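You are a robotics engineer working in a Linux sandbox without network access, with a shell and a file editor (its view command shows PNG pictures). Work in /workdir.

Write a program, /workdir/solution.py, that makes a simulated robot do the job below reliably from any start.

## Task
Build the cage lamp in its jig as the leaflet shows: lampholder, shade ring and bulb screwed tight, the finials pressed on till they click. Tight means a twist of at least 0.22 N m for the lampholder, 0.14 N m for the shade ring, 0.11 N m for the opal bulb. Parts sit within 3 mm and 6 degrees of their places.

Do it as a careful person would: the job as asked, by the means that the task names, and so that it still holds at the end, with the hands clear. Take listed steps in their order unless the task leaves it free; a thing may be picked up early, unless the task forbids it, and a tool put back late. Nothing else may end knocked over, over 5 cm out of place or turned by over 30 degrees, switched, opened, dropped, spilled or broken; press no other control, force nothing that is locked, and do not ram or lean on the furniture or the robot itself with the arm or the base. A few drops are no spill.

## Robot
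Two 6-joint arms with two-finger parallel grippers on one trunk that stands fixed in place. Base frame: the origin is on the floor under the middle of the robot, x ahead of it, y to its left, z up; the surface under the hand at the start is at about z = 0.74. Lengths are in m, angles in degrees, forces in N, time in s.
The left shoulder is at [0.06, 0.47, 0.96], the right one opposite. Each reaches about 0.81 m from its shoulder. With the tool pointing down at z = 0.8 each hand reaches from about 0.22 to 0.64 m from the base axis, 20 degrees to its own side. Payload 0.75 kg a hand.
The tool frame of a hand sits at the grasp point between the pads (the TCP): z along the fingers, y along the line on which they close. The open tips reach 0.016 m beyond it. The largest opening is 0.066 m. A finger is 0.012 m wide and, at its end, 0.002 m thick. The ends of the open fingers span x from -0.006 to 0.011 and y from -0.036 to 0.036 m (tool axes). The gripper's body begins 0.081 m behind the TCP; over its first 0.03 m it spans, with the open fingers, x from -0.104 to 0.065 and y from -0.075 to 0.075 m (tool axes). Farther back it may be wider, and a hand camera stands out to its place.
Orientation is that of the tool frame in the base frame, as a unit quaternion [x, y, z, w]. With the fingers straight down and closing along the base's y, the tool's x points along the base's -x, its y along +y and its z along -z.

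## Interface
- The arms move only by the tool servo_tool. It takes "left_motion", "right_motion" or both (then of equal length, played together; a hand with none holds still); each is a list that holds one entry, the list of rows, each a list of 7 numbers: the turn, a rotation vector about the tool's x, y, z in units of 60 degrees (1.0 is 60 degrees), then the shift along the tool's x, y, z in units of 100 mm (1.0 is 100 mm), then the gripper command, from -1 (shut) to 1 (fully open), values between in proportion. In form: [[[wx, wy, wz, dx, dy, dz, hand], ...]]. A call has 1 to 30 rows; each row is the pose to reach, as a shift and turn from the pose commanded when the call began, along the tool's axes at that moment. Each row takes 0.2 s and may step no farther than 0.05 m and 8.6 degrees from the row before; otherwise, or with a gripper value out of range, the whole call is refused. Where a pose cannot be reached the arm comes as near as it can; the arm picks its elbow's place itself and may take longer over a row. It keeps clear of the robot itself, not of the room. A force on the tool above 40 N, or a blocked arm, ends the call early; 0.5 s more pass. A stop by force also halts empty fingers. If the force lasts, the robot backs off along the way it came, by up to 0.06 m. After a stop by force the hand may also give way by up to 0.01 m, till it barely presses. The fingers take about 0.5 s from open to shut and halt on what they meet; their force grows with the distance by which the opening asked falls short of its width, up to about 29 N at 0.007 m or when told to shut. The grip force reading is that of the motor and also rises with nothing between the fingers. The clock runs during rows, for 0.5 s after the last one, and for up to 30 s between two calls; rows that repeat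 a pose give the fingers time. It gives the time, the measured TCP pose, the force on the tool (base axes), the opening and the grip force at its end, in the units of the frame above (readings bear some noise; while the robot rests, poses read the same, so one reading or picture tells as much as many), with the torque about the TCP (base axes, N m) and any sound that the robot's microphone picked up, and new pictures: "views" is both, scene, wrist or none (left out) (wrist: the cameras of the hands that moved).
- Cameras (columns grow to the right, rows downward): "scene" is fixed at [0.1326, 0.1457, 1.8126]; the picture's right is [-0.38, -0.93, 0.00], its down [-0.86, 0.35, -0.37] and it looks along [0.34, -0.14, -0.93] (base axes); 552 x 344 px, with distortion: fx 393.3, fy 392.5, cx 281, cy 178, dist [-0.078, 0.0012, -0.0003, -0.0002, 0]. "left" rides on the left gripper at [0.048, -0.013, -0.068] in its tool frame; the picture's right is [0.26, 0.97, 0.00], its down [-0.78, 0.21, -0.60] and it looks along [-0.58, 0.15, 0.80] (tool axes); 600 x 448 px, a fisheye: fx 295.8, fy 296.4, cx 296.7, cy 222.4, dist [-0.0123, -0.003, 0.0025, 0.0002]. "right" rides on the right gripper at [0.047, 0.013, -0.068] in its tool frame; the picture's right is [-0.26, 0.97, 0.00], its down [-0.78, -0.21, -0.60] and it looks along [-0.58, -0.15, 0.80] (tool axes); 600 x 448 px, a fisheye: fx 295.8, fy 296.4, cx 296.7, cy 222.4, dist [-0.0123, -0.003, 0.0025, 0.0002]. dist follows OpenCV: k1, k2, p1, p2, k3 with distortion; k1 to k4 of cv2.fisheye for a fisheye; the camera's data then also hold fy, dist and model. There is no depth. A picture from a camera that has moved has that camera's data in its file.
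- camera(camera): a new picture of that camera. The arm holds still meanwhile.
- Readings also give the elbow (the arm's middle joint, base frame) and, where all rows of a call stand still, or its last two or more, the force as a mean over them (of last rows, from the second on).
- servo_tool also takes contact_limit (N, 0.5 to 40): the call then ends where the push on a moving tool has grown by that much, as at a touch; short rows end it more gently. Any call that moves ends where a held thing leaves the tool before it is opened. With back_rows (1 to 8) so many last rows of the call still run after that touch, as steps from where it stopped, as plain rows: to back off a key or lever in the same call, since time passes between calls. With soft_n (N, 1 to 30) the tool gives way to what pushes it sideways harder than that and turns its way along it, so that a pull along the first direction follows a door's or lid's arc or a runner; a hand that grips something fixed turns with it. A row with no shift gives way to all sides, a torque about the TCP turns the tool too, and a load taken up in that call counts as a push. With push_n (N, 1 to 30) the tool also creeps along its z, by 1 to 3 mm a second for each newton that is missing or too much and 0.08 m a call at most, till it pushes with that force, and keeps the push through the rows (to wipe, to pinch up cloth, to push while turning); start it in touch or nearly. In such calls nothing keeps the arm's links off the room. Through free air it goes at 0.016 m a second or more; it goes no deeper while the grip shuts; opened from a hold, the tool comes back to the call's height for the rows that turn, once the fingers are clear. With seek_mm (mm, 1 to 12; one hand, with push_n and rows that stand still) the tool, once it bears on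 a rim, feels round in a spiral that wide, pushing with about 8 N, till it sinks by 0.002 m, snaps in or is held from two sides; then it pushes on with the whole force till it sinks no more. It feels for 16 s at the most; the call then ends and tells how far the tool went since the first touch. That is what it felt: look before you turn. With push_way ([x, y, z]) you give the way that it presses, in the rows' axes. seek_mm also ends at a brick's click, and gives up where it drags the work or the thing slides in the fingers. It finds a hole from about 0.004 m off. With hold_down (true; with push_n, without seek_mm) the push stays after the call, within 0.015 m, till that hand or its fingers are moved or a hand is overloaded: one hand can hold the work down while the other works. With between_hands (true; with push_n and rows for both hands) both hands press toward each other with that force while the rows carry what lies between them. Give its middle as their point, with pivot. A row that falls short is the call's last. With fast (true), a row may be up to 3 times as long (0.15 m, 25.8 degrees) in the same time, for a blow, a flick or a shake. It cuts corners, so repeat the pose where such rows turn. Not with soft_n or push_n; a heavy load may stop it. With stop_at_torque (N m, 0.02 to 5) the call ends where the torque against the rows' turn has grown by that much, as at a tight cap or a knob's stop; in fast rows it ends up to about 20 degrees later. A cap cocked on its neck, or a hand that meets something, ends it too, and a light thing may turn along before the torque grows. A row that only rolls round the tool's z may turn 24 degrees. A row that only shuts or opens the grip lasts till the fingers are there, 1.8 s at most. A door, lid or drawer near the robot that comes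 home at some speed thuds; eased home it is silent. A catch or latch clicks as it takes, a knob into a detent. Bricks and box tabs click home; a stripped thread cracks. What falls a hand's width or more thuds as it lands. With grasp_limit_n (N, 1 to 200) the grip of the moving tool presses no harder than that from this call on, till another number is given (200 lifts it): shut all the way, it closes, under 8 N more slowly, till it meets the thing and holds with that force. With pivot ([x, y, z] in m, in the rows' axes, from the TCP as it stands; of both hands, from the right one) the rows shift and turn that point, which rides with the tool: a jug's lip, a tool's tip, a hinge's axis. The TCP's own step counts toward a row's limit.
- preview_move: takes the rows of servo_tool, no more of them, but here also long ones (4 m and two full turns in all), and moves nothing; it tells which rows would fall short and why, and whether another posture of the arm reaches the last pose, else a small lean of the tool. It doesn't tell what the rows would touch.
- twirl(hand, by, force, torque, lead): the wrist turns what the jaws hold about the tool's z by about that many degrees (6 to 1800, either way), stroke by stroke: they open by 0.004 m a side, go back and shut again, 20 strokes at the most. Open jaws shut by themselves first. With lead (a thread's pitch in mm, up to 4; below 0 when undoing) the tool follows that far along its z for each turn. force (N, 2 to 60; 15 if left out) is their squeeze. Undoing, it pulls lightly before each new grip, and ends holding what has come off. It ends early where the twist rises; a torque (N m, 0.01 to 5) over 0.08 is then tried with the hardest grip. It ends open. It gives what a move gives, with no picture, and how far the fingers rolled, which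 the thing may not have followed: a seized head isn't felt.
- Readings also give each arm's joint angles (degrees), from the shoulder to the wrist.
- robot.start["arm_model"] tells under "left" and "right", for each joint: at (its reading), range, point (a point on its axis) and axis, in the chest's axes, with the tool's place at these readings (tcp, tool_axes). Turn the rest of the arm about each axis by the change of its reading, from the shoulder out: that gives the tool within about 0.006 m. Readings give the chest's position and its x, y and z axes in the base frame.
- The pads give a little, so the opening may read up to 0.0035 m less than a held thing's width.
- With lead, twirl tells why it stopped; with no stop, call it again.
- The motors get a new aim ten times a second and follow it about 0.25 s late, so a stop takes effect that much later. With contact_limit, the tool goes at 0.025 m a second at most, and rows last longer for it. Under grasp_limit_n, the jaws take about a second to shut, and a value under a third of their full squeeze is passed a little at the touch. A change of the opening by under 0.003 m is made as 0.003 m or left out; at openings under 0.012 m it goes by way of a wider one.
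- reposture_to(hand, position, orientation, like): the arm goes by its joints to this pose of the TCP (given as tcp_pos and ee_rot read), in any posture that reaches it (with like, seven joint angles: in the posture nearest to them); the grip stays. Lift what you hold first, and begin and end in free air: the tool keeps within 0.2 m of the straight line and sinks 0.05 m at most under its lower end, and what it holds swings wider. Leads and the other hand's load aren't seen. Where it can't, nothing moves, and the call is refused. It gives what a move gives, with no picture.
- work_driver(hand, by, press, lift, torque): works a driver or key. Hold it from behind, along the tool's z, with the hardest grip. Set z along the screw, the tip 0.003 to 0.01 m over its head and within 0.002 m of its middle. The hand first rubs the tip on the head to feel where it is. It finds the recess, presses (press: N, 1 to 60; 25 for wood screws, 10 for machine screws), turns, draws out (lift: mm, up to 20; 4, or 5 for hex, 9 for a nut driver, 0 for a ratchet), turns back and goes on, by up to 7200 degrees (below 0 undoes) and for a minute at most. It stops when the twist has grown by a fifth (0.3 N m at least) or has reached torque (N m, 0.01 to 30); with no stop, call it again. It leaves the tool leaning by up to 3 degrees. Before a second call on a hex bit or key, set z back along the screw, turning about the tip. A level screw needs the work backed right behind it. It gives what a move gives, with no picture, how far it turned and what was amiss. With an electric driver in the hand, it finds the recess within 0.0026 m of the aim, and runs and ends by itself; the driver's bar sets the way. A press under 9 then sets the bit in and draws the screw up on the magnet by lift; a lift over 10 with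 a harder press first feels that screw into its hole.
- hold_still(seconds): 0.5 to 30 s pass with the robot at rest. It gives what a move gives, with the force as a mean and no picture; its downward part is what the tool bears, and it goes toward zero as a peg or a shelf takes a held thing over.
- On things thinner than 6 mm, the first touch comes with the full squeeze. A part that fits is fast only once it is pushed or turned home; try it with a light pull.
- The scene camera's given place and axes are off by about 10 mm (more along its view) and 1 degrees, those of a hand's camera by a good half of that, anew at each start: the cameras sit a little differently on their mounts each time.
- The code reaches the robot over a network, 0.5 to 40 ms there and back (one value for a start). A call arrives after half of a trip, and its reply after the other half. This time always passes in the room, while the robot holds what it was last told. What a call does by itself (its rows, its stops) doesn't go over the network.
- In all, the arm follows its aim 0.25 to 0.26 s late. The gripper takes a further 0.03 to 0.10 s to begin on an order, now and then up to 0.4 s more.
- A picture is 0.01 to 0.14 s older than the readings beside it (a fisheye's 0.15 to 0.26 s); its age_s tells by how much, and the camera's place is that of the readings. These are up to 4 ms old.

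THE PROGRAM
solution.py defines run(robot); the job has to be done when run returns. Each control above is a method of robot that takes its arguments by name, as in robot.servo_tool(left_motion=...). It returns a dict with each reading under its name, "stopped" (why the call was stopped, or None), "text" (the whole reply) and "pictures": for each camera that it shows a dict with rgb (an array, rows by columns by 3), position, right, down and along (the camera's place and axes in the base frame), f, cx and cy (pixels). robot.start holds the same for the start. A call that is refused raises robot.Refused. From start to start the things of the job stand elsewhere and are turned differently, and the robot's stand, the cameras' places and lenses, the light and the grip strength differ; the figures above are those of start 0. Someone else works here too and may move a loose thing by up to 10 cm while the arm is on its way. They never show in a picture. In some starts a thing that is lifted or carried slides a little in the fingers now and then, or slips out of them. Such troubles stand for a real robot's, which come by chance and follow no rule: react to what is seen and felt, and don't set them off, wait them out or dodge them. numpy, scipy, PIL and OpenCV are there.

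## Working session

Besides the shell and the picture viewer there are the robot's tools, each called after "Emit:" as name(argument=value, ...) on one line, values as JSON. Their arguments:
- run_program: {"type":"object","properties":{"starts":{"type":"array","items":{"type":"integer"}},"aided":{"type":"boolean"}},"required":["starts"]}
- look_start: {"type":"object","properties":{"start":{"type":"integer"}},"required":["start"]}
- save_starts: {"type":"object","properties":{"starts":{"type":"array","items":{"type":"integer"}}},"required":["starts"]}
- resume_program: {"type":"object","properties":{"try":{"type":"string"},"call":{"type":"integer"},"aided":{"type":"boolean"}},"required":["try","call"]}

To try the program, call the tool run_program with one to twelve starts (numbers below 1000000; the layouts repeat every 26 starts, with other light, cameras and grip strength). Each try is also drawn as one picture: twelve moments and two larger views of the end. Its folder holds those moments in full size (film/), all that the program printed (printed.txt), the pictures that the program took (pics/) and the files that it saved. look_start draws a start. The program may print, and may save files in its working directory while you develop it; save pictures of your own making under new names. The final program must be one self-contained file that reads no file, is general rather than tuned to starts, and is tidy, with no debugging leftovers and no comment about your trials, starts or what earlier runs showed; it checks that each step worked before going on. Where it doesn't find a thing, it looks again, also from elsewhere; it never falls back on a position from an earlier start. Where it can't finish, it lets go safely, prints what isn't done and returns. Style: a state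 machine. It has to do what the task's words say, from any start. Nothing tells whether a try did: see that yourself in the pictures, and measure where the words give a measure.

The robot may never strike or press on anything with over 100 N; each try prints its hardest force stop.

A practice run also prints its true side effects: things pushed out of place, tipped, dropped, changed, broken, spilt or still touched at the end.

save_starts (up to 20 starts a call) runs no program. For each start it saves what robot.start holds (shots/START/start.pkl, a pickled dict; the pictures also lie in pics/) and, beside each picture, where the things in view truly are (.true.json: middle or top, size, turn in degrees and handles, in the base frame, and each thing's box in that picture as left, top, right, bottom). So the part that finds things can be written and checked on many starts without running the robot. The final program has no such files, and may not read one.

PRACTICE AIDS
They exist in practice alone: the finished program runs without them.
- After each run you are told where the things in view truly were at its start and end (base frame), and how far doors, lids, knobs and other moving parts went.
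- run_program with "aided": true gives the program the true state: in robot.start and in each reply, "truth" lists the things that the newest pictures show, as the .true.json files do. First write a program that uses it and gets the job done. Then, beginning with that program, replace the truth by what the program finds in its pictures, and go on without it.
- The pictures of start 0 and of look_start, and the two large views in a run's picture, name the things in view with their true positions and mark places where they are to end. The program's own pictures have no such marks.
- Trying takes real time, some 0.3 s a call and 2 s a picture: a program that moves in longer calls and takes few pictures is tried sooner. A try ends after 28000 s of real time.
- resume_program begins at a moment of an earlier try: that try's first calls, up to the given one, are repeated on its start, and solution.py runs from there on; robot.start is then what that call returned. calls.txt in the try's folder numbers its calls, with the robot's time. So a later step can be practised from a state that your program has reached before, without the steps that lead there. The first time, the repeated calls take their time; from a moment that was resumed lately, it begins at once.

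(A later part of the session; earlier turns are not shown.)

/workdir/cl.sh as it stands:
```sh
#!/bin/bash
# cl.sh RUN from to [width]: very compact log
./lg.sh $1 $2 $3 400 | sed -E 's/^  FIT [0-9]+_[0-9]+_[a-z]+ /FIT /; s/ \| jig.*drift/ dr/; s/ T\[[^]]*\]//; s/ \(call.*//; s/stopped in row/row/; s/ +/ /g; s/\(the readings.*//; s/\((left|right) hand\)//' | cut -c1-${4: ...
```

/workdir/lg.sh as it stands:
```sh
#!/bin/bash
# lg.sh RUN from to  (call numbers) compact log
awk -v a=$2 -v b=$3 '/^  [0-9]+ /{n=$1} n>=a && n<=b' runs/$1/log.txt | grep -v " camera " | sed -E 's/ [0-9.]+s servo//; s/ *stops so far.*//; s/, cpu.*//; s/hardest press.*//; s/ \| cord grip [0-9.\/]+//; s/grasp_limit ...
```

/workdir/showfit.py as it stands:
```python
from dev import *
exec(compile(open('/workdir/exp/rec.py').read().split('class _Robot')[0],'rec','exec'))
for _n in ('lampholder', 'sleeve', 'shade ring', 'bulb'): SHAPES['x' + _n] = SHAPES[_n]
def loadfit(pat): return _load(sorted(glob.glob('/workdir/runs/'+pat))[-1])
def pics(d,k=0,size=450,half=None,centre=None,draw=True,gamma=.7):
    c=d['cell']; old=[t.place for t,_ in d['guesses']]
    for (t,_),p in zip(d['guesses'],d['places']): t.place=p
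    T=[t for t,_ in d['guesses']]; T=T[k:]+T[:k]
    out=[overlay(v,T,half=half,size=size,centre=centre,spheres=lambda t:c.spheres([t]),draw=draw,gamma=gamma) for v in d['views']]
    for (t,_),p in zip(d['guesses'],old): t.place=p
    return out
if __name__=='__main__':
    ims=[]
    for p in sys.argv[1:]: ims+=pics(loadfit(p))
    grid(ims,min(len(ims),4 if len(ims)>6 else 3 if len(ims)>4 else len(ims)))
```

View /workdir/runs/020_start49/film.png

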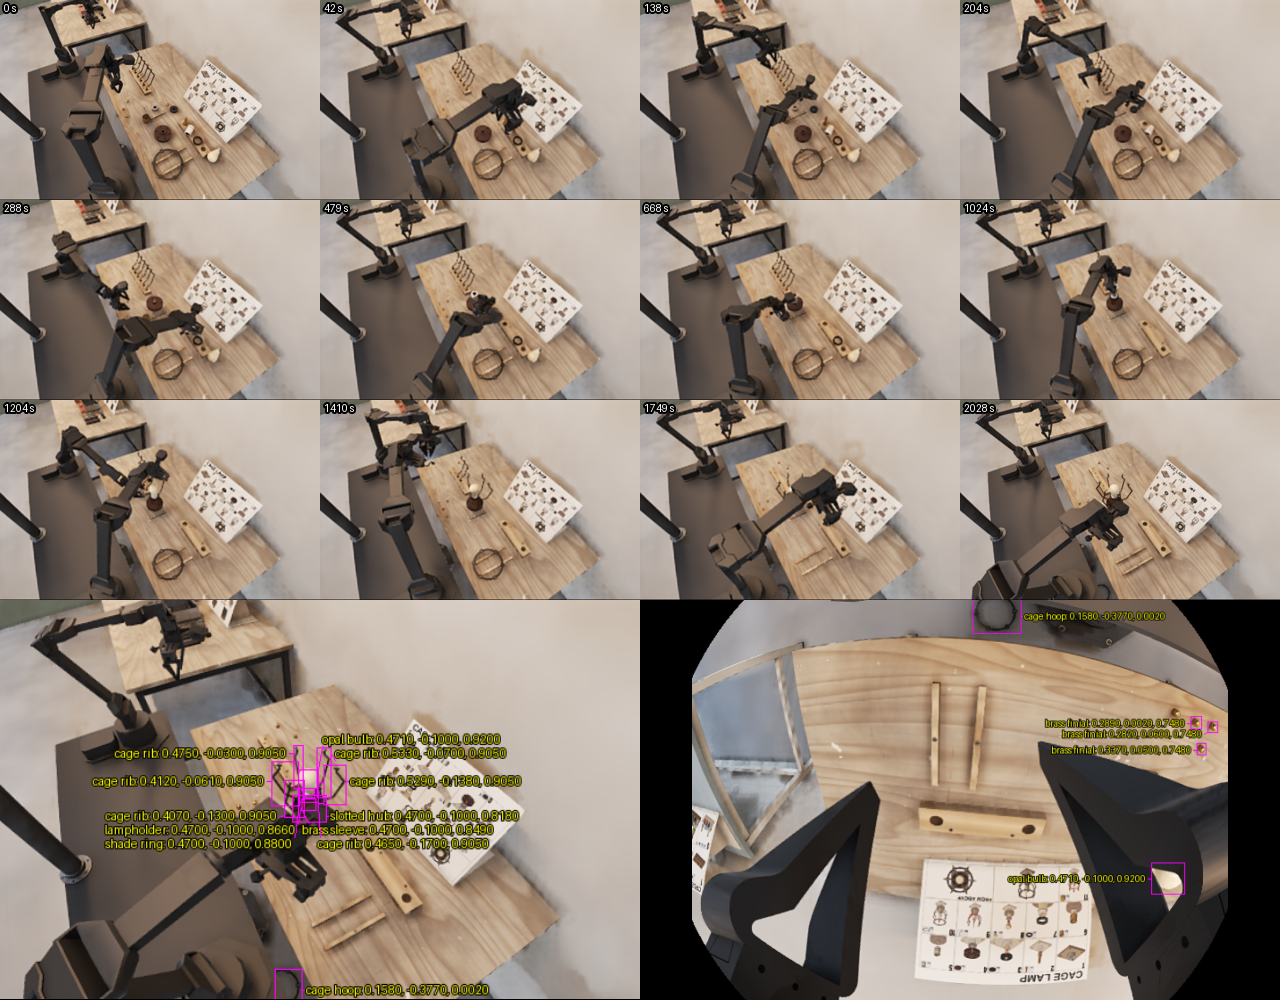

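```bash
cd /workdir && export OMP_NUM_THREADS=1 && sed -n 60,168p src/c_shapes.py; cat exp/ld.py exp/sf.py
```

```text
                            - 2 * faces[i, k])
        for outline, tone in marks:
            after = np.roll(outline, -1, 0)
            facing = np.broadcast_to(unit(np.cross(outline, after).sum(0)), outline.shape)
            self.add(outline, after, facing, facing, tone, np.cross(after - outline, facing))
        rows = np.concatenate(self.rows)
        self.points, self.ways, self.outward = rows[:, :3] / 1000, rows[:, 3:6], rows[:, 6:9]
        self.faces, self.tones = rows[:, 9:15].reshape(-1, 2, 3), rows[:, 15]
        self.marked = rows[:, 16] > 0
        self.sharp = (self.faces[:, 0] * self.faces[:, 1]).sum(1) < 0.8
        skin = np.concatenate(skin)
        self.beads = skin[np.unique(np.round(skin / (1.6 * spacing)), axis=0, return_index=True)[1]] / 1000
        self.bead = BEAD * max(1, spacing / 2.5)
        coarse = self.beads[np.unique(np.round(self.beads / 0.009), axis=0, return_index=True)[1]]
        self.coarse = np.c_[coarse, np.full(len(coarse), 0.004)]
        self.middle, self.bottom = (self.points.min(0) + self.points.max(0)) / 2, self.points[:, 2].min()
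        self.radius = norm(self.points - self.middle, axis=1).max()

    @staticmethod
    def shares(length, spacing):
        count = max(1, round(length / spacing))
        return (np.arange(count) + 0.5) / count

    def add(self, starts, ends, one, other, tone, outward=None):
        marked = outward is not None
        columns = (starts, ends, one, other, outward if marked else one + other)
        for a, b, m, n, out in zip(*(np.reshape(c, (-1, 3)) for c in columns)):
            shares = self.shares(norm(b - a), self.spacing)[:, None]
            rest = np.r_[unit(b - a), unit(out), m, n, tone, marked]
            self.rows.append(np.hstack([a + shares * (b - a), np.tile(rest, (len(shares), 1))]))


def balls(x0, x1, y0, y1, z0, z1, radius):
    """Spheres that fill a box, as rows of centre and radius in metres."""
    lines = [np.linspace(a + 0.7 * radius, b - 0.7 * radius, int(np.ceil((b - a) / (1.4 * radius))))
             if b - a > 2 * radius else [(a + b) / 2] for a, b in ((x0, x1), (y0, y1), (z0, z1))]
    centres = np.stack(np.meshgrid(*lines), -1).reshape(-1, 3)
    return np.c_[centres, np.full(len(centres), radius)] / 1000


def finger_balls():
    rows, z = [], 15.0
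    while z > -75:
        x0, x1, y0, y1 = (np.interp(-z, [-16, 0, 40, 55], column) for column in
                          ([-2, -7, -26, -33], [8, 13, 24, 27], [0, 0, 2, 3], [2.5, 8, 27, 29]))
        radius = max((y1 - y0) / 2, 1.5)
        rows.append(balls(x0, x1, y0, y1, z, z, radius))
        z -= 1.3 * radius
    return np.vstack(rows)


FINGER = finger_balls()
PALM = np.vstack([balls(-38, 20, -80, 80, -103, -75, 15), balls(-35, 25, -28, 28, -140, -100, 30),
                  balls(-104, -45, -38, 38, -152, -97, 25), balls(28, 70, -30, 30, -108, -62, 17),
                  balls(-35, 35, -35, 35, -245, -130, 42)])
SLAB = np.array([0.177, 0.837])  # The top front edge of what the arms stand on, as x and z.
BODY = np.array([np.r_[shoulder(side) - drop * UP, radius] for side in SIDES
                 for drop, radius in ((0.1, 0.075), (0.19, 0.1))])


def fingers(opening):
    finger = FINGER + [0, opening / 2, 0, 0]
    return np.vstack([finger, finger * [1, -1, 1, 1]])


def hand_balls(opening):
    return np.vstack([fingers(opening), PALM])


def placed(t, spheres):
    return np.c_[apply(t, spheres[:, :3]), spheres[:, 3]]


RIB_PATH = np.array([(x, 0, z) for x, z in ((0, 4.4), (0, 26.3), (31.8, 46.3), (59.9, 118.8), (35.7, 154.9), (35.7, 166.3))])
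DOME = [(27.3 * np.cos(a), 76.3 + 27.3 * np.sin(a)) for a in rad(np.arange(0, 81, 16))]
SLANT = pose((0, 0, 4), rot(1, rad(30)))

SHAPES = {
    "jig": lambda: Shape(
        [(box(-54.8, 54.8, -54.8, 54.8, 0, 11.8), PLAIN), (lathe((21, 11.8), (21, 33)), PLAIN)],
        [(hexagon(22.6, 33), DARK)] + [(ring(4, 12, 12) + [x, y, 0], PLAIN) for x in (-42, 42) for y in (-42, 42)]),
    "racks": lambda: Shape(
        [(box(75, 135, -415, -165, 0, 24), PLAIN), (box(-5, 45, 140, 440, 0, 24), PLAIN),
         (box(-160, 30, -321, -309, 0, 12), PLAIN), (box(-160, 30, -391, -379, 0, 12), PLAIN)], spacing=2.5),
    "leaflet": lambda: Shape([(apply(SLANT, box(0, 4, -210, 210, 0, 301)), BRIGHT)], spacing=6),
    "cord grip": lambda: Shape(
        [(np.array([hexagon(21.6, 0.1), hexagon(21.6, 30)]), DARK), (np.array([hexagon(13.7, 30), hexagon(13.7, 85)]), DARK),
         (lathe((4.3, 85), (4.3, 97.9)), DARK)], spacing=1.5),
    "collar": lambda: Shape([(lathe((19, 0.1), (26.8, 5), (26.8, 16)), DARK)], [(ring(8.3, 16, 24), DARK)]),
    "hub": lambda: Shape(
        [(lathe((52, 0), (52, 26)), DARK), (lathe((15, 26), (15, 40)), PLAIN)],
        [(hexagon(14.3, 40), DARK)] + [(slot @ rot(2, rad(30)).T, DARK) for slot in six_round(oblong(35, 45, -2.6, 2.6, 26))]),
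    "lampholder": lambda: Shape(
        [(lathe((19.1, 0.3), (19.1, 56)), PLAIN)],
        [(ring(13.4, 56, 32), DARK), (ring(5.3, 0.3, 24)[::-1], DARK)]),
    "sleeve": lambda: Shape([(lathe((22, 0.3), (22, 49.2)), DARK)], [(ring(19.7, 49.2), DARK)]),
    "shade ring": lambda: Shape([(lathe((26.9, 0.3), (26.9, 11.4)), DARK)], [(ring(19.4, 11.4), PLAIN)]),
    "bulb": lambda: Shape([(lathe((12.7, 0), (12.7, 25)), PLAIN), (lathe((14.3, 25), (17.2, 40), (25.6, 66), *DOME), BRIGHT)]),
    "rib": lambda: Shape(
        [(bar(RIB_PATH, (0, 1, 0), 4, 5.2), DARK), (box(-5.4, 10.8, -5.2, 5.2, 0, 4.4), DARK),
         (box(-4.7, 4.7, -1.8, 1.8, -21.4, 0), DARK), (box(28.4, 43, -2, 2, 166.3, 170.7), DARK),
         (lathe((1.7, 170.7), (1.7, 180), (0.3, 184.5))[:, ::4] + [35.7, 0, 0], PLAIN)], spacing=1.5),
    "hoop": lambda: Shape(
        [(part, DARK) for part in six_round(bar(polar(76.3, np.linspace(0.11, rad(60) - 0.11, 8), 2.5), UP, 4.4, 9.3))
         + six_round(box(66, 86.8, -8.2, 8.2, 0.3, 4.7))],
        [(eye, DARK) for eye in six_round(oblong(71.2, 81.6, -2.7, 2.7, 4.7))]),
    "finial": lambda: Shape([(lathe((7.4, 0), (7.4, 9.5), (6.4, 14), (3, 16.2))[:, ::2], PLAIN)],
                            [(ring(3.5, 0, 12)[::-1], DARK)], spacing=1.2),
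}
import sys; sys.path.insert(0,'/workdir')
from dev import *
import pickle as _pk
class _U(_pk.Unpickler):
    def persistent_load(s,p): return globals()[p[1]] if p[0]=='c' else None
def _vset(s,d): s.__dict__.update(d); s.rgb=np.asarray(s.picture['rgb'],np.float32)
View.__setstate__=_vset
def ck(pat):
    f=sorted(glob.glob('/workdir/runs/'+pat))[-1]
    return _U(open(f,'rb')).load()
import json as _js
def views_at(run,cell,calls):
    """Views of the camera calls (my numbering), with the arms of a checkpoint's cell"""
    cams=[int(l.split()[0]) for l in open('/workdir/runs/%s/log.txt'%run) if ' camera ' in l[:16]]
    files=sorted((f for f in glob.glob('/workdir/runs/%s/pics/*.json'%run) if not f.split('/')[-1].startswith('000')),key=lambda f:int(f.split('/')[-1].split('_')[0]))
    assert len(cams)==len(files),(len(cams),len(files)); V=[]
    for n in calls:
        f=files[cams.index(n)]; p=_js.load(open(f)); p['rgb']=cv2.imread(f[:-4]+'png')[...,::-1].copy(); side=f[:-5].split('_')[-1]
        V.append(View([a for a in cell.arms if a.side==side][0],p))
    return V
import sys; sys.path.insert(0,'/workdir')
from showfit import *
def dpics(d,half,size=420,drift=True,extra=(),centre=None,k=0):
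    c=d['cell']; T=[t for t,_ in d['guesses']]; old=[t.place for t in T]; X=[t for t in c.things if t.name in extra and t not in T]; xo=[t.place for t in X]; out=[]
    for v,dr in zip(d['views'],d['drifts']):
        for t,p in zip(T+X,list(d['places'])+xo): t.place=shifted(p,dr*drift)
        out.append(overlay(v,T[k:]+T[:k]+X,half=half,size=size,centre=centre,spheres=lambda t:c.spheres([t])))
    for t,p in zip(T+X,old+xo): t.place=p
    return out
if __name__=='__main__':
    half=int(sys.argv[1]); ims=[]
    for p in sys.argv[2:]: ims+=dpics(loadfit(p),half)
    grid(ims,3 if len(ims)>4 or len(ims)==3 else 2)
```

```bash
cd /workdir && sed -n 1,60p src/c_shapes.py; cat src/d_vision.py
```

```text
# ------------------------------------------------------------------ shapes
# Shapes are given in millimetres, as stacks of rings that run counter-clockwise.

BEAD = 0.0025
DARK, PLAIN, BRIGHT = -1, 0, 1
SIXTHS = rad(60) * np.arange(6)


def ring(radius, z, sides=48):
    return polar(radius, np.arange(sides) * 2 * np.pi / sides, z)


def hexagon(flats, z):
    return ring(flats / np.sqrt(3), z, 6)


def oblong(x0, x1, y0, y1, z):
    return np.array([[x1, y0, z], [x1, y1, z], [x0, y1, z], [x0, y0, z]], float)


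def lathe(*profile):
    return np.array([ring(radius, z) for radius, z in profile])


def box(x0, x1, y0, y1, z0, z1):
    return np.array([oblong(x0, x1, y0, y1, z) for z in (z0, z1)])


def bar(path, across, width, depth):
    """A bar along a flat path: its width lies across the path's plane, its depth in it."""
    path, across = np.array(path, float), np.array(across, float)
    ways = unit(np.diff(path, axis=0))
    ways = np.vstack([ways[:1], unit(ways[1:] + ways[:-1]) / norm(ways[1:] + ways[:-1], axis=1)[:, None] * 2,
                      ways[-1:]])
    section = oblong(-depth / 2, depth / 2, -width / 2, width / 2, 0)
    return path[:, None] + section[:, :1] * np.cross(across, ways)[:, None] + section[:, 1:2] * across


def six_round(rings):
    return [rings @ rot(2, angle).T for angle in SIXTHS]


class Shape:
    """The edges and the skin of a thing. Solids and marks (outlines on a level face) come
    with their tone against what is around them."""

    def __init__(self, solids, marks=(), spacing=2.0):
        self.spacing, self.rows, skin = spacing, [], []
        for rings, tone in solids:
            ends = [np.broadcast_to(r.mean(0), r.shape)[None] for r in (rings[0], rings[-1])]
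            a = np.concatenate([ends[0], rings, ends[1]])
            b = np.roll(a, -1, 1)
            faces = unit(np.cross(b[1:] - a[:-1], a[1:] - b[:-1]))
            self.add(a[1:-1], b[1:-1], faces[:-1], faces[1:], tone)
            self.add(a[1:-2], a[2:-1], np.roll(faces, 1, 1)[1:-1], faces[1:-1], tone)
            for i, k in np.ndindex(faces.shape[:2]):
                corners = np.array([[a[i, k], b[i, k]], [a[i + 1, k], b[i + 1, k]]])
                u, v = (self.shares(norm(np.diff(corners, axis=n), axis=-1).max(), 2 * spacing) for n in (0, 1))
                skin.append(np.einsum("ia,jb,abc->ijc", np.c_[1 - u, u], np.c_[1 - v, v], corners).reshape(-1, 3)
                            - 2 * faces[i, k])
# --------------------------------------------------------------- measuring

def hidden(eye, points, spheres, depth):
    """Which points lie behind any of the spheres (rows of centre and radius)."""
    rays, ways = points - eye, spheres[:, :3] - eye
    far, near = norm(rays, axis=1), norm(ways, axis=1)
    rays, ways = rays / far[:, None], ways / near[:, None]
    size = np.arcsin(np.minimum(spheres[:, 3] / near, 1))
    middle = unit(rays.mean(0))
    reach = np.arccos(np.clip(rays @ middle, -1, 1)).max()
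    keep = (np.arccos(np.clip(ways @ middle, -1, 1)) < reach + size) & (near < far.max()) & (size < 1.5)
    return ((rays @ ways[keep].T > np.cos(size[keep])) & (near[keep] < far[:, None] - depth)).any(1)


def visible_edges(thing, place, eye, spheres, most):
    """The edge points of a thing that show from an eye, and which of them are outlines."""
    s = thing.shape
    sight = unit(apply(inverse(place), eye) - s.points)
    facing = (s.faces * sight[:, None]).sum(-1) > 0.02
    outline = (facing[:, 0] != facing[:, 1]) | (s.marked & facing[:, 0])
    keep = (outline | (facing.all(1) & s.sharp)) & (np.abs((s.ways * sight).sum(1)) < 0.93)
    index = np.flatnonzero(keep)
    index = index[np.unique(np.linspace(0, len(index) - 1, most).astype(int))]
    points = apply(place, s.points[index])
    own = np.c_[apply(place, s.beads), np.full(len(s.beads), 0.75 * BEAD)]
    depths = np.where(s.marked[index], 0.0005, 0.005)[:, None]
    index = index[~(hidden(eye, points, own, 0.007) | hidden(eye, points, spheres, depths))]
    return index, outline[index]


class Trace:
    """A thing's edges as one view should show them, and the steps in the picture across each."""

    PEAKS, ROUGHNESS = 5, 0.0002

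    def __init__(self, view, thing, place, spheres, reach, most=300):
        s = thing.shape
        index, outline = visible_edges(thing, place, view.eye, np.vstack([spheres, view.robot]), most)
        seen = view.inside(view.project(apply(place, s.points[index])), 6)
        index, self.outline = index[seen], outline[seen]
        self.points = apply(place, s.points[index])
        self.pixels = view.project(self.points)
        slopes = (view.project(self.points[:, None] + 1e-5 * np.eye(3)) - self.pixels[:, None]) / 1e-5
        along, out = (np.einsum("ni,nij->nj", v[index] @ place[:3, :3].T, slopes) for v in (s.ways, s.outward))
        along = unit(along)
        self.across = along[:, ::-1] * [1, -1]
        self.across *= np.where((self.across * out).sum(1) < 0, -1, 1)[:, None]
        self.slide = np.einsum("nij,nj->ni", slopes, self.across)
        self.scale = norm(self.slide, axis=1)
        self.steps, self.strengths = self.find_steps(view, along, reach, s.tones[index] * self.outline)
        self.strengths *= np.where(self.outline, 1, 0.5)[:, None]

    def find_steps(self, view, along, reach, tones):
        if not len(along):
            return np.zeros((2, 0, self.PEAKS))
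        offsets = np.arange(-reach - 2, reach + 3)
        line = self.pixels[:, None] + offsets[:, None] * self.across[:, None]
        colours = sum(sample(view.rgb, line + k * along[:, None]) for k in (-1.2, 0, 1.2)) / 3
        change = (colours[:, 2:] - colours[:, :-2]) / 2
        size = norm(change, axis=-1)
        contrast = norm(change / (colours[:, 1:-1] + 30), axis=-1)
        strength = contrast ** 2 / (contrast ** 2 + 0.06 ** 2)
        strength *= np.where((change @ [0, 1, 2]) * tones[:, None] > 0, 0.35, 1)
        before, here, after = size[:, :-2], size[:, 1:-1], size[:, 2:]
        strength = strength[:, 1:-1] * (here > before) * (here >= after)
        steps = offsets[2:-2] + (after - before) / np.maximum(4 * here - 2 * before - 2 * after, 1e-6)
        best = np.argsort(-strength, axis=1)[:, :self.PEAKS]
        return np.take_along_axis(np.clip(steps, -reach, reach), best, 1), np.take_along_axis(strength, best, 1)

    def agreement(self, offsets, width):
        """How well each step in the picture fits its edge, were the edges moved by offsets."""
        widths = np.hypot(width, self.ROUGHNESS * width ** 2 * self.scale)
        return self.strengths * np.exp(-0.5 * ((self.steps - offsets[:, None]) / widths[:, None]) ** 2)


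def freedom(shift=0.0, tilt=0.0, spin=0.0, lift=0.0):
    """The ways that a thing may be off, as columns of twists about its middle: metres and degrees."""
    return np.diag([shift, shift, lift, rad(tilt), rad(tilt), rad(spin)])


def swings(thing, point, axes, angles):
    """The freedom of a thing to swing by some degrees about each of three axes through a point."""
    turns = axes.T * rad(angles)[:, None]
    return np.hstack([np.cross(turns, thing.middle - point), turns]).T


class Guess:
    """Things that move as one within the freedom of the first, and how much of each way they have used."""

    def __init__(self, things, ways=freedom()):
        if len(things) == 1 and things[0].round:
            axis = things[0].place[:3, 2]
            ways = np.vstack([ways[:3], ways[3:] - np.outer(axis, axis @ ways[3:])])
        self.things, self.pivot = things, things[0].middle
        self.ways = ways[:, norm(ways, axis=0) > 1e-9]
        self.amounts = np.zeros(self.ways.shape[1])

    @property
    def move(self):
        twist = self.ways @ self.amounts
        return shifted(turned(np.eye(4), twist[3:], self.pivot), twist[:3])

    def traces(self, view, drift, screens, reach, most):
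        return [Trace(view, thing, shifted(self.move @ thing.place, drift), screens[thing], reach, most)
                for thing in self.things]

    def slopes(self, trace):
        """How far each edge point moves across its edge in the picture with each way."""
        return np.hstack([trace.slide, np.cross(trace.points - apply(self.move, self.pivot), trace.slide)]) @ self.ways

    def search(self, views, drifts, screens):
        """Takes the amounts, up to two or three, at which most edges meet steps."""
        scale = max(view.focal[0] / norm(view.eye - self.pivot) for view in views)
        slack = norm(self.ways[:3], axis=1).max() + self.things[0].shape.radius * norm(self.ways[3:], axis=1).max() / 2
        reach = int(np.clip(2.5 * slack * scale, 5, 40))
        traces = [trace for view, drift in zip(views, drifts)
                  for trace in self.traces(view, drift, screens, reach, 500 // max(2, len(views), len(self.things)))]
        slopes = np.float32(np.concatenate([self.slopes(trace) for trace in traces]))
        if len(slopes) < 8:
            return self.amounts
        grid, rows = np.arange(-reach - 4, reach + 4.5, 0.5), np.arange(len(slopes))
        steps, strengths = (np.concatenate([getattr(t, n) for t in traces]) for n in ("steps", "strengths"))
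        chance = np.random.default_rng(0)
        tries = chance.normal(size=(2000, len(self.amounts)))
        stride = 1 / np.sqrt((slopes ** 2).mean(0) * len(self.amounts) + 4)
        for width in np.geomspace(max(1.2, reach / 8), 1, 5):
            table = (strengths[..., None] * np.exp(-0.5 * ((steps[..., None] - grid) / width) ** 2)).max(1)
            cells = np.clip(2 * (np.float32(tries) @ slopes.T - grid[0]) + 0.5, 0, len(grid) - 1).astype(int)
            scores = table[rows, cells].mean(1) - (0.003 + 0.6 / len(slopes)) * (tries ** 2).sum(1)
            best = tries[np.argsort(-scores)[:40]]
            spread = 1.5 * width * stride * chance.normal(size=(800, len(stride)))
            tries = np.vstack([best, np.repeat(best, 20, 0) + spread])
        self.amounts = best[0]
        return self.amounts


class Fit:
    """Sets the poses of some things so that their edges agree with the views. Each view may have
    drifted a little, which the landmarks among the things tell."""

    def __init__(self, guesses, views, spheres_without, drift=0.0006, landmarks=()):
        self.guesses, self.views, self.drift = guesses, views, drift
        self.screens = {thing: spheres_without(thing) for guess in guesses for thing in guess.things}
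        self.drifts = np.zeros((len(views), 3))
        for k, view in enumerate(views if landmarks else ()):
            self.drifts[k] = drift * Guess(landmarks, freedom(drift, lift=drift)).search([view], [0], self.screens)
        for guess in guesses:
            if guess.ways.size:
                guess.search(views, self.drifts, self.screens)
        for _ in range(2):
            self.refine()
        self.places = {thing: guess.move @ thing.place for guess in guesses for thing in guess.things}

    def refine(self):
        state = np.concatenate([guess.amounts for guess in self.guesses] + [self.drifts.ravel() / self.drift])
        ends = np.cumsum([0] + [len(guess.amounts) for guess in self.guesses] + [3] * len(self.views))
        blocks = []
        for k, guess in enumerate(self.guesses):
            for n, (view, drift) in enumerate(zip(self.views, self.drifts), len(self.guesses)):
                reach = int(np.clip(0.003 * view.focal[0] / norm(view.eye - guess.pivot), 6, 14))
                for thing, trace in zip(guess.things, guess.traces(view, drift, self.screens, reach, 300)):
                    slopes = np.zeros((len(trace.points), len(state)))
                    slopes[:, ends[k]:ends[k + 1]] = guess.slopes(trace)
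                    slopes[:, ends[n]:ends[n + 1]] = trace.slide * self.drift
                    blocks.append((thing, trace, slopes))
        change = np.zeros(len(state))
        for width in (2, 2, 1.5, 1.2, 1, 0.8, 0.8, 0.8):
            normal, pull = np.eye(len(state)), -state
            for _, trace, slopes in blocks:
                fits = trace.agreement(slopes @ change, width)
                weights = 0.4 * trace.strengths * fits / (fits.sum(1, keepdims=True) + 0.1)
                weights /= 1 + (trace.ROUGHNESS * trace.scale[:, None]) ** 2
                normal += slopes.T @ (slopes * weights.sum(1)[:, None])
                pull += slopes.T @ (weights * trace.steps).sum(1)
            change = np.linalg.solve(normal, pull)
        for k, guess in enumerate(self.guesses):
            guess.amounts = (state + change)[ends[k]:ends[k + 1]]
        self.drifts = (state + change)[ends[len(self.guesses)]:].reshape(-1, 3) * self.drift
        self.spread = np.linalg.inv(normal)[:ends[len(self.guesses)], :ends[len(self.guesses)]]
        self.seen, met = Counter(), Counter()
        for thing, trace, slopes in blocks:
            self.seen[thing] += trace.outline.sum()
            met[thing] += trace.agreement(slopes @ change, 1.2).max(1)[trace.outline].sum()
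        self.support = {thing: met[thing] / (count + 3) for thing, count in self.seen.items()}

    def doubt(self, thing, base, point):
        """The level shift by which a point of a thing is least sure against a base."""
        shifts = np.vstack([((thing in guess.things) - (base in guess.things))
                            * (guess.ways[:3].T + np.cross(guess.ways[3:].T, point - guess.pivot))
                            for guess in self.guesses])[:, :2]
        sizes, ways = np.linalg.eigh(shifts.T @ self.spread @ shifts)
        return np.r_[np.sqrt(sizes[-1]) * ways[:, -1], 0]
```

```bash
cd /workdir && export OMP_NUM_THREADS=1 && ls runs/020_start76/fit | tail -12 | tr '\n' ' '; python exp/sf.py 90 '020_start76/fit/0067_5*' '020_start76/fit/0067_6*' '020_start76/fit/0073*' 2>&1 | tail -3
```

```text
0039_2_finial.pkl 0048_3_finial.pkl 0058_4_cordgrip.pkl 0067_5_cordgrip.pkl 0067_6_cordgrip.pkl 0073_7_cordgrip.pkl 0086_8_cordgrip.pkl 0086_9_cordgrip.pkl 
```

View /workdir/v/a.png

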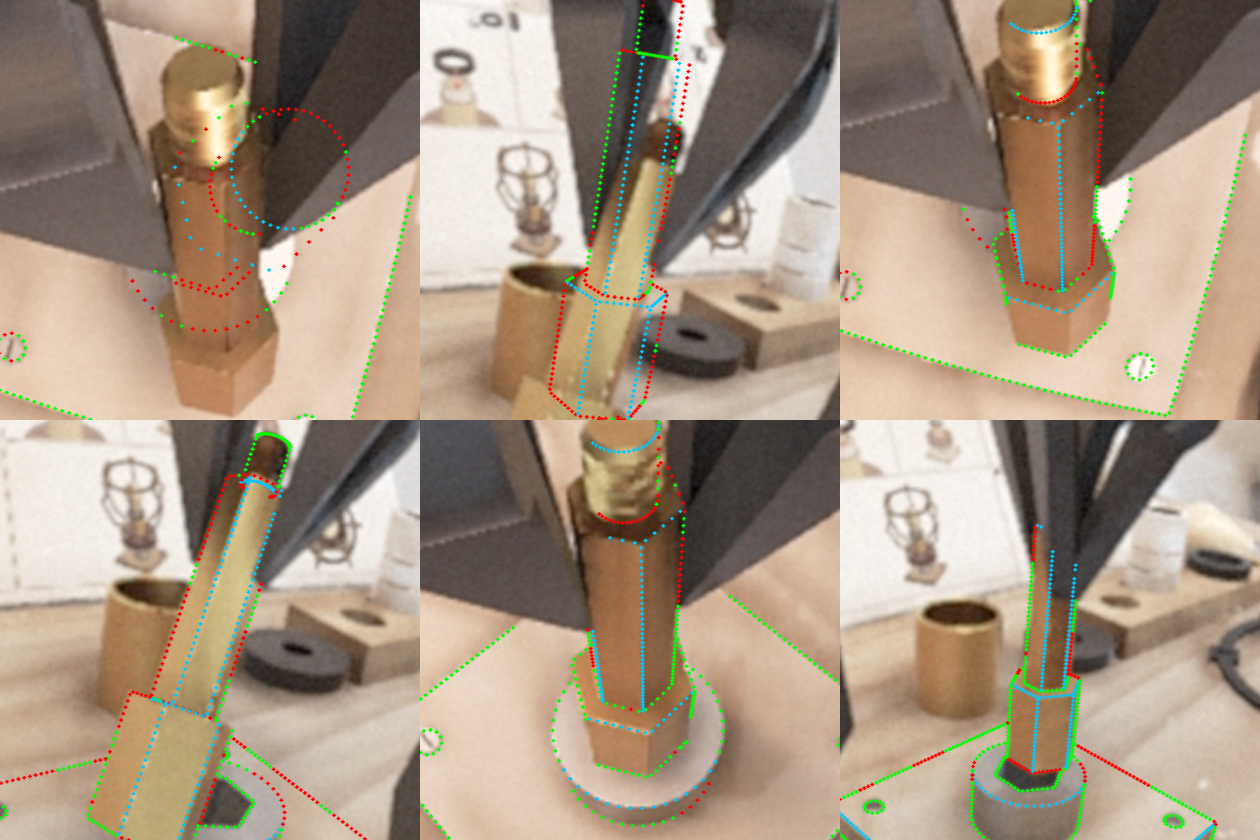

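```bash
cd /workdir && grep -nE "SETBACK" runs/020_start32/log.txt runs/020_start49/log.txt runs/020_start34/log.txt | cut -c1-110; grep -B3 SETBACK runs/020_start32/log.txt | grep -oE "^  (FIT )?[0-9]+" | tr '\n' ' '; echo; grep -B3 SETBACK runs/020_start49/log.txt | grep -oE "^  (FIT )?[0-9]+" | tr '\n' ' '; echo;  grep -B3 SETBACK runs/020_start34/log.txt | grep -oE "^  (FIT )?[0-9]+" | tr '\n' ' '
```

```text
runs/020_start32/log.txt:156:  SETBACK the right arm stopped in row 5 (right hand): the force on the tool pass
runs/020_start32/log.txt:183:  SETBACK the hub did not go all the way down
runs/020_start32/log.txt:291:  SETBACK the right arm stopped in row 3 (right hand): the torque grew by the amo
runs/020_start32/log.txt:403:  SETBACK the right arm stopped in row 3 (right hand): the torque grew by the amo
runs/020_start32/log.txt:484:  SETBACK the right arm stopped in row 4 (right hand): the torque grew by the amo
runs/020_start32/log.txt:743:  SETBACK the fingers missed the rib
runs/020_start32/log.txt:770:  SETBACK the rib has slid in the fingers
runs/020_start32/log.txt:847:  SETBACK the rib has slid in the fingers
runs/020_start49/log.txt:46:  SETBACK the finial is not where it was
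runs/020_start49/log.txt:191:  SETBACK the lampholder is not seen in the hand
runs/020_start49/log.txt:202:  SETBACK the lampholder has slid in the fingers
runs/020_start49/log.txt:213:  SETBACK the lampholder is not seen in the hand
runs/020_start49/log.txt:249:  SETBACK the lampholder has slid in the fingers
runs/020_start49/log.txt:321:  SETBACK the right arm stopped in row 7 (right hand): the torque grew by the amo
runs/020_start49/log.txt:385:  SETBACK the fingers missed the shade ring
runs/020_start49/log.txt:406:  SETBACK the fingers missed the shade ring
runs/020_start49/log.txt:490:  SETBACK the right arm stopped in row 5 (right hand): the torque grew by the amo
runs/020_start49/log.txt:591:  SETBACK the right arm stopped in row 3 (right hand): the torque grew by the amo
runs/020_start49/log.txt:1012:  SETBACK the right arm lost the hoop
runs/020_start49/log.txt:1038:  SETBACK the right arm lost the hoop
runs/020_start49/log.txt:1064:  SETBACK the right arm lost the hoop
runs/020_start49/log.txt:1110:  SETBACK no hoop was found
runs/020_start49/log.txt:1146:  SETBACK no hoop was found
runs/020_start49/log.txt:1182:  SETBACK no hoop was found
runs/020_start49/log.txt:1218:  SETBACK no hoop was found
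runs/020_start49/log.txt:1254:  SETBACK no hoop was found
runs/020_start34/log.txt:134:  SETBACK the hub is not where it was
runs/020_start34/log.txt:266:  SETBACK the left arm stopped in row 7 (left hand): the torque grew by the amoun
runs/020_start34/log.txt:392:  SETBACK the left arm stopped in row 13 (left hand): the torque grew by the amou
runs/020_start34/log.txt:477:  SETBACK the left arm stopped in row 4 (left hand): the torque grew by the amoun
runs/020_start34/log.txt:560:  SETBACK the left arm stopped in row 3 (left hand): the torque grew by the amoun
runs/020_start34/log.txt:662:  SETBACK the rib did not go in
runs/020_start34/log.txt:705:  SETBACK the left arm fell short of a pose
runs/020_start34/log.txt:1014:  SETBACK no path was found for the left arm
runs/020_start34/log.txt:1019:  SETBACK no path was found for the left arm
runs/020_start34/log.txt:1098:  SETBACK the right arm lost the hoop
runs/020_start34/log.txt:1147:  SETBACK the hoop has slid in the fingers
  103   104   105   122   123   124   195   196   197   273   274   275   331   332   333   489   490   505   FIT 0505   FIT 0505   546   FIT 0546   FIT 0546 
  37   38   FIT 0038   121   FIT 0121   FIT 0121   125   FIT 0125   FIT 0125   129   FIT 0129   FIT 0129   151   FIT 0151   FIT 0151   203   204   205   247   248   259   260   320   321   322   394   395   396   658   659   673   674   675   690   691   729   730   731   761   762   763   793   794   795   825   826   827   857   858   859 
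  91   92   FIT 0092   180   181   182   271   272   273   335   336   337   416   417   418   484   485   507   508   687   733   734   764   FIT 0764   FIT 0764 
```

```bash
cd /workdir && ./cl.sh 020_start32 97 140 170; echo; ./cl.sh 020_start32 484 550 170
```

```text
 97 r18 hold[-31.7 -0.1 -36.8][-0.1 0.2 0.3] w47.0 F[0 1 -1] FIT 1 hub 0.84/179 d[-0.8 2.2 0.0][0.0 0.0 0.1] drift [-0.2 0.6 1.0] GRASP hub 99 r13 hold[1.9 -1.0 -0.0][0.1 0.3 0.3] w47.0 F[7 3 -4] 100 r4 hold[-2.4 -0.5 -0.2][-0.0 -0.2 0.0] w47.0 F[0 1 -2] 101 r4 hold[-2.5 -0.4 -0.3][0.0 -0.2 -0.0] w47.0 F[-0 -1 -3] 102 r4 hold[-1.1 -0.4 -0.5][-0.1 0.1 -0.0] w47.0 F[-1 -1 -1] 103 r1 hold[-1.4 -0.5 -0.5][-0.1 0.1 0.1] w29.6 F[-2 -1 -1] 104 r8 seat[191.4 102.6 -54.4][0.4 2.0 70.2] w29.6 F[5 3 -1] row 5 : the force on the tool passed its limit at 40 N 105 272.9s repos r seat[190.8 102.3 -55.6][0.2 2.3 70.2] w29.6 F[0 -1 -2]
SETBACK the right arm row 5 : the force on the tool passed its limit at 40 N
RECOVER hub REPLAN hub BRING hub 106 l27 w66.1 F[0 -1 -2] 107 r21 seat[104.0 12.7 60.9][0.0 14.2 27.8] w29.6 F[13 12 -6] 108 r20 seat[-4.1 0.6 59.5][0.0 0.7 0.1] w29.6 F[-3 -5 -4]
ALIGN hub 110 l24 w66.1 F[-1 -0 -0] FIT 2 hub 0.74/384 d[0.1 0.2 -0.1][-0.4 -0.4 0.1] dr [-0.3 0.1 -1.3 -0.7 -0.7 1.2] GAUGED seat[-3.2 1.5 60.6][-0.3 0.5 1.6] doubt [-0.35 1.17] INSERT hub 112 r5 seat[-1.4 -0.1 58.8][0.2 0.5 0.1] w29.6 F[-0 -4 -3] 113 r4 seat[-1.8 -0.2 58.6][0.2 0.6 -0.1] w29.6 F[-1 -1 -4] 114 r4 seat[-1.1 1.1 59.6][0.4 0.5 -0.1] w29.6 F[-1 -2 -4] 115 r4 seat[-1.1 1.0 59.9][0.4 0.5 -0.1] w29.6 F[-1 -3 -3] 116 r8 seat[-1.1 1.2 45.3][0.4 0.3 0.1] w29.6 F[2 1 -2] 117 r7 seat[-0.7 0.1 30.4][0.5 0.2 -0.2] w29.6 F[3 4 -4] 118 r10 seat[2.3 0.8 5.9][-0.5 -0.4 0.6] w29.6 F[-4 -4 7] 119 r18 seat[1.8 0.9 6.1][0.0 0.0 0.6] w29.6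 F[-6 -8 14] 120 r5 seat[1.8 1.0 5.9][-0.3 -0.3 0.5] w29.6 F[-2 -3 6] 121 r18 seat[1.8 1.0 5.9][0.1 0.3 0.7] w29.6 F[-7 -10 17] 122 r6 seat[1.8 1.2 5.6][-0.2 -0.2 0.4] w29.6 F[-2 -2 7] 123 r18 seat[2.3 1.4 5.4][0.3 0.4 0.8] w29.6 F[-9 -10 21] 124 r6 seat[2.1 1.7 5.0][-0.2 -0.6 0.4] w29.6 F[1 6 5]
SETBACK the hub did not go all the way down
RECOVER hub 125 r14 seat[-0.0 1.5 59.2][0.2 -0.2 0.2] w29.6 F[-3 -5 -3] REPLAN hub BRING hub 126 r25 seat[-75.3 -21.2 96.1][-43.0 26.5 -34.9] w29.6 F[8 6 -5] 127 r24 seat[-1.5 -0.8 60.6][-0.5 0.1 0.1] w29.6 F[-0 0 -4]
ALIGN hub 129 l25 w66.1 F[-0 3 -1] FIT 2 hub 0.80/401 d[1.2 -0.5 -5.2][-0.3 -1.1 -0.8] dr [-1.1 -0.1 -0.1 0.2 0.2 0.9] GAUGED seat[-0.3 -1.3 56.3][-0.6 -1.3 -0.9] doubt [-1.07 0.55] 131 l15 w66.1 F[3 -5 -1] FIT 3 hub 0.83/532 d[0.4 -0.3 -0.2][-0.1 -0.1 -0.1] dr [-1.6 -0.0 -0.3 0.3 0.1 0.8 -0.4 0.5 1.1] GAUGED seat[0.2 -1.5 56.4][-0.5 -1.3 -1.0] doubt [-0.51 0.49] 133 l19 w66.1 F[-1 8 -0] FIT 4 hub 0.85/732 d[-0.6 0.6 -0.2][0.1 0.1 0.1] dr [-1.2 -0.6 -0.5 0.5 -0.1 0.6 -0.4 0.3 0.9 -0.1 1.0 1.1] GAUGED seat[-0.2 -1.0 56.6][-0.6 -1.3 -1.1] doubt [-0.38 0.22] INSERT hub 135 r5 seat[-1.7 0.6 59.4][-0.5 -0.0 0.2] w29.6 F[2 2 -4] 136 r4 seat[-1.1 -0.4 60.4][-0.2 0.1 0.1] w29.6 F[-2 -1 -4] 137 r4 seat[-0.8 -1.3 59.7][-0.7 -0.1 0.3] w29.6 F[2 -0 -3] 138 r4 seat[-0.3 -0.2 60.7][-0.2 -0.1 0.0] w29.6 F[4 0 -3] 139 r9 seat[-0.5 -1.3 43.1][-0.7 0.1 0.1] w29.6 F[-2 0 -4] 140 r8 seat[-1.3 -0.3 29.8][-0.7 -0.1 0.4] w29.6 F[-2 0 -5] 

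 484 l16 seat[86.4 12.3 -102.2][17.4 -17.2 57.1] w4.1 F[2 -2 -5] 485 l15 seat[0.3 1.3 -1.7][0.0 -0.1 -0.4] w4.1 F[-1 1 -3]
FETCH rib 486 r18 hold[0.7 -0.3 -49.6][0.2 0.1 -0.0] w21.7 F[3 5 4] FIT 2 rib 0.53/161 d[-0.1 1.3 1.7][-0.3 0.7 -0.3] drift [-0.4 0.3 -0.1 0.1 0.4 1.0] FIT 2 rib 0.49/199 d[0.9 1.0 0.3][-0.0 -0.2 0.1] drift [-0.4 1.1 -0.3 0.9 -0.7 0.4] GRASP rib 489 r9 hold[-0.2 -0.8 -1.3][-0.1 -0.1 0.1] w21.7 F[2 3 3] 490 r1 hold[-0.4 -2.6 -1.4][-0.0 0.0 0.1] w1.7 F[-1 -1 0]
SETBACK the fingers missed the rib
RECOVER rib 491 r1 hold[-0.3 -0.7 -0.7][0.0 0.1 -0.0] w21.5 F[1 2 0] 492 r7 hold[0.5 -3.5 -49.8][0.3 0.4 0.1] w21.5 F[3 3 2] REPLAN rib BRING rib 493 r20 w21.5 F[-2 -1 -2] 494 l11 seat[-0.4 1.5 -2.6][0.3 -0.4 -0.5] w4.1 F[-3 2 -3]
FETCH rib 495 r18 hold[1.2 -0.0 -48.7][-0.2 0.1 -0.3] w21.5 F[0 1 2] FIT 2 rib 0.57/173 d[-0.1 -1.6 -0.3][0.0 -0.4 -0.6] drift [0.0 -0.8 -0.8 -0.4 0.1 0.6] FIT 2 rib 0.35/182 d[-1.2 -1.5 1.9][-0.8 0.8 -0.3] drift [-0.4 0.4 0.6 -0.1 -0.8 0.3] GRASP rib 498 r9 hold[0.7 -0.8 0.8][-0.1 -0.0 0.2] w21.5 F[-0 -1 0] 499 r1 hold[0.5 -3.1 1.2][-0.4 -0.1 -0.0] w2.3 F[0 -2 0] 500 l1 w22.0 F[-0 2 -2] 501 l7 w22.0 F[0 -0 -2] BRING rib 502 r25 seat[-0.3 -1.5 31.2][-0.4 0.2 0.1] w2.3 F[1 1 -0]
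ALIGN rib 504 l23 w66.1 F[3 -10 -2] FIT 2 rib 0.60/254 d[5.4 -6.0 -3.7][2.2 -0.0 -5.6] dr [0.2 0.2 0.4 -0.7 0.6 1.4] FIT 2 rib 0.72/241 d[-0.5 0.5 -1.3][-0.4 0.4 -0.8] dr [-0.0 0.5 -0.4 -0.6 0.6 1.4]
SETBACK the rib has slid in the fingers
RECOVER rib REPLAN rib BRING rib 506 r7 seat[0.2 0.7 32.1][-0.1 0.0 0.1] w2.3 F[6 4 2]
ALIGN rib FIT 2 rib 0.67/244 d[-1.0 0.1 -1.1][0.4 0.8 0.8] dr [0.8 0.4 -0.3 -0.5 0.6 1.6] GAUGED seat[-0.7 0.8 31.0][0.2 0.8 1.0] doubt [-0.44 0.05] 509 l21 w66.1 F[-6 5 -2] FIT 3 rib 0.71/259 d[-0.1 -0.4 -0.3][-1.1 -0.1 -0.6] dr [0.6 0.7 -1.1 -0.4 0.5 1.6 -0.1 0.4 2.0] GAUGED seat[0.0 0.4 30.6][-0.8 -0.2 -0.5] doubt [-0.39 0.13] PROBE rib 511 r10 seat[5.0 -2.3 19.9][0.3 -0.5 -0.4] w2.3 F[4 1 4] BACK_OFF rib 512 r6 seat[3.9 -1.8 29.9][0.2 -0.3 -0.0] w2.3 F[2 2 -0]
ALIGN rib 514 l20 w66.1 F[4 -11 -2] FIT 2 rib 0.74/241 d[-2.1 2.2 1.1][1.1 0.4 0.2] dr [-0.4 0.2 -0.5 -0.3 0.6 1.6] GAUGED seat[2.6 0.9 31.7][1.3 0.1 0.5] doubt [-0.42 0.10] 516 l14 w66.1 F[0 0 -1] FIT 3 rib 0.78/338 d[-2.0 0.1 -0.5][-0.0 0.3 0.6] dr [-0.5 0.3 -0.7 -0.4 0.5 1.6 -0.0 0.5 1.6] GAUGED seat[2.7 0.8 31.7][1.2 -0.0 0.8] doubt [-0.35 0.14] PROBE rib 518 r23 seat[0.5 2.8 14.3][-3.4 1.2 -0.0] w2.3 F[11 7 -0] 519 r23 seat[-0.9 0.2 14.0][0.0 0.2 -0.0] w2.3 F[-2 -1 -0] LOWER rib 520 r6 seat[0.3 0.3 3.3][-0.1 0.2 -0.1] w2.3 F[0 0 0] 521 r6 seat[1.9 0.5 -0.3][0.3 -0.3 -0.3] w2.3 F[5 2 2] FIT 2 rib 0.70/198 d[-3.9 -0.8 -0.3][-0.3 1.3 0.4] dr [-0.5 0.7 1.4 -0.2 -0.0 -0.2] GAUGED seat[-0.2 0.0 -0.5][-0.3 0.8 -0.7] doubt [-0.08 0.46] RELEASE rib 524 r1 hold[1.3 0.4 -1.2][1.1 0.3 0.3] w20.3 F[-5 -4 -3] 525 r8 hold[1.8 0.8 -51.5][0.9 0.3 -0.1] w20.3 F[2 1 -0] VERIFY rib FIT 2 rib 0.75/333 d[0.2 -0.2 -0.6][1.1 -0.0 0.4] dr [-0.5 0.6 1.2 -0.3 0.1 -0.0] CHOOSE rib
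PLAN rib left cost 2.7 lean 45>35 + rib right cost 0.0 lean 14>11
FETCH rib 528 l21 hold[-1.6 -2.2 -49.8][0.4 -0.3 -0.5] w22.3 F[-1 0 -3] FIT 1 rib 0.84/181 d[-1.1 0.2 0.8][-0.1 0.4 -0.1] drift [-0.1 0.1 0.6] GRASP rib 530 l11 hold[-3.9 -1.7 0.5][0.1 -0.4 -0.4] w22.3 F[3 -3 -3] 531 l4 hold[-4.9 -0.8 -1.4][0.0 -0.8 -0.6] w22.3 F[-2 1 -0] 532 l4 hold[-1.7 -0.7 0.7][0.1 -0.4 -0.4] w22.3 F[0 0 -2] 533 l1 hold[-1.9 -0.2 0.6][-0.1 -0.3 -0.2] w4.1 F[-1 0 -1] 534 l8 seat[263.3 109.6 -251.0][-15.9 0.1 96.3] w4.1 F[4 -5 -3] BRING rib 535 l29 seat[-2.3 1.2 -4.0][0.5 0.0 -0.4] w4.1 F[2 -5 0]
FETCH rib 536 r22 hold[1.1 0.0 -50.0][-0.1 0.1 -0.0] w20.3 F[-0 -1 -1] FIT 2 rib 0.65/141 d[-1.3 2.7 2.2][2.0 0.7 -2.2] drift [-0.7 0.9 -0.0 -0.7 -0.0 0.6] GRASP rib 539 r11 hold[0.3 -0.1 0.2][-0.1 -0.0 -0.2] w20.3 F[1 1 -0] 540 r1 hold[0.4 -3.3 0.5][-0.6 -0.0 -0.5] w3.8 F[2 6 6] 541 l1 w22.0 F[-1 -1 -1] 542 l7 w22.0 F[-1 1 -3] BRING rib 543 r29 seat[0.5 1.5 34.1][0.2 0.0 0.1] w3.8 F[0 -1 -2]
ALIGN rib 545 l25 w65.8 F[-1 0 -2] FIT 2 rib 0.25/177 d[6.1 -6.0 5.3][-3.5 -3.3 -0.1] dr [-0.8 -0.5 0.3 -0.4 1.3 1.1] FIT 2 rib 0.65/128 d[-0.4 1.1 0.4][0.0 -0.1 -0.4] dr [-0.7 -0.5 0.1 -0.4 1.2 1.1]
SETBACK the rib has slid in the fingers
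RECOVER rib REPLAN rib BRING rib 547 r4 seat[-1.5 0.2 32.5][-0.1 0.3 -0.1] w3.8 F[-5 -6 -5]
ALIGN rib FIT 2 rib 0.68/168 d[-1.4 -0.1 0.4][-0.3 -0.3 -0.1] dr [0.9 -0.5 0.1 -0.1 1.1 1.4] GAUGED seat[-2.4 0.9 32.9][-0.5 0.0 -1.4] doubt [0.20 0.56] 550 l27 w65.8 F[7 -10 -3] 
```

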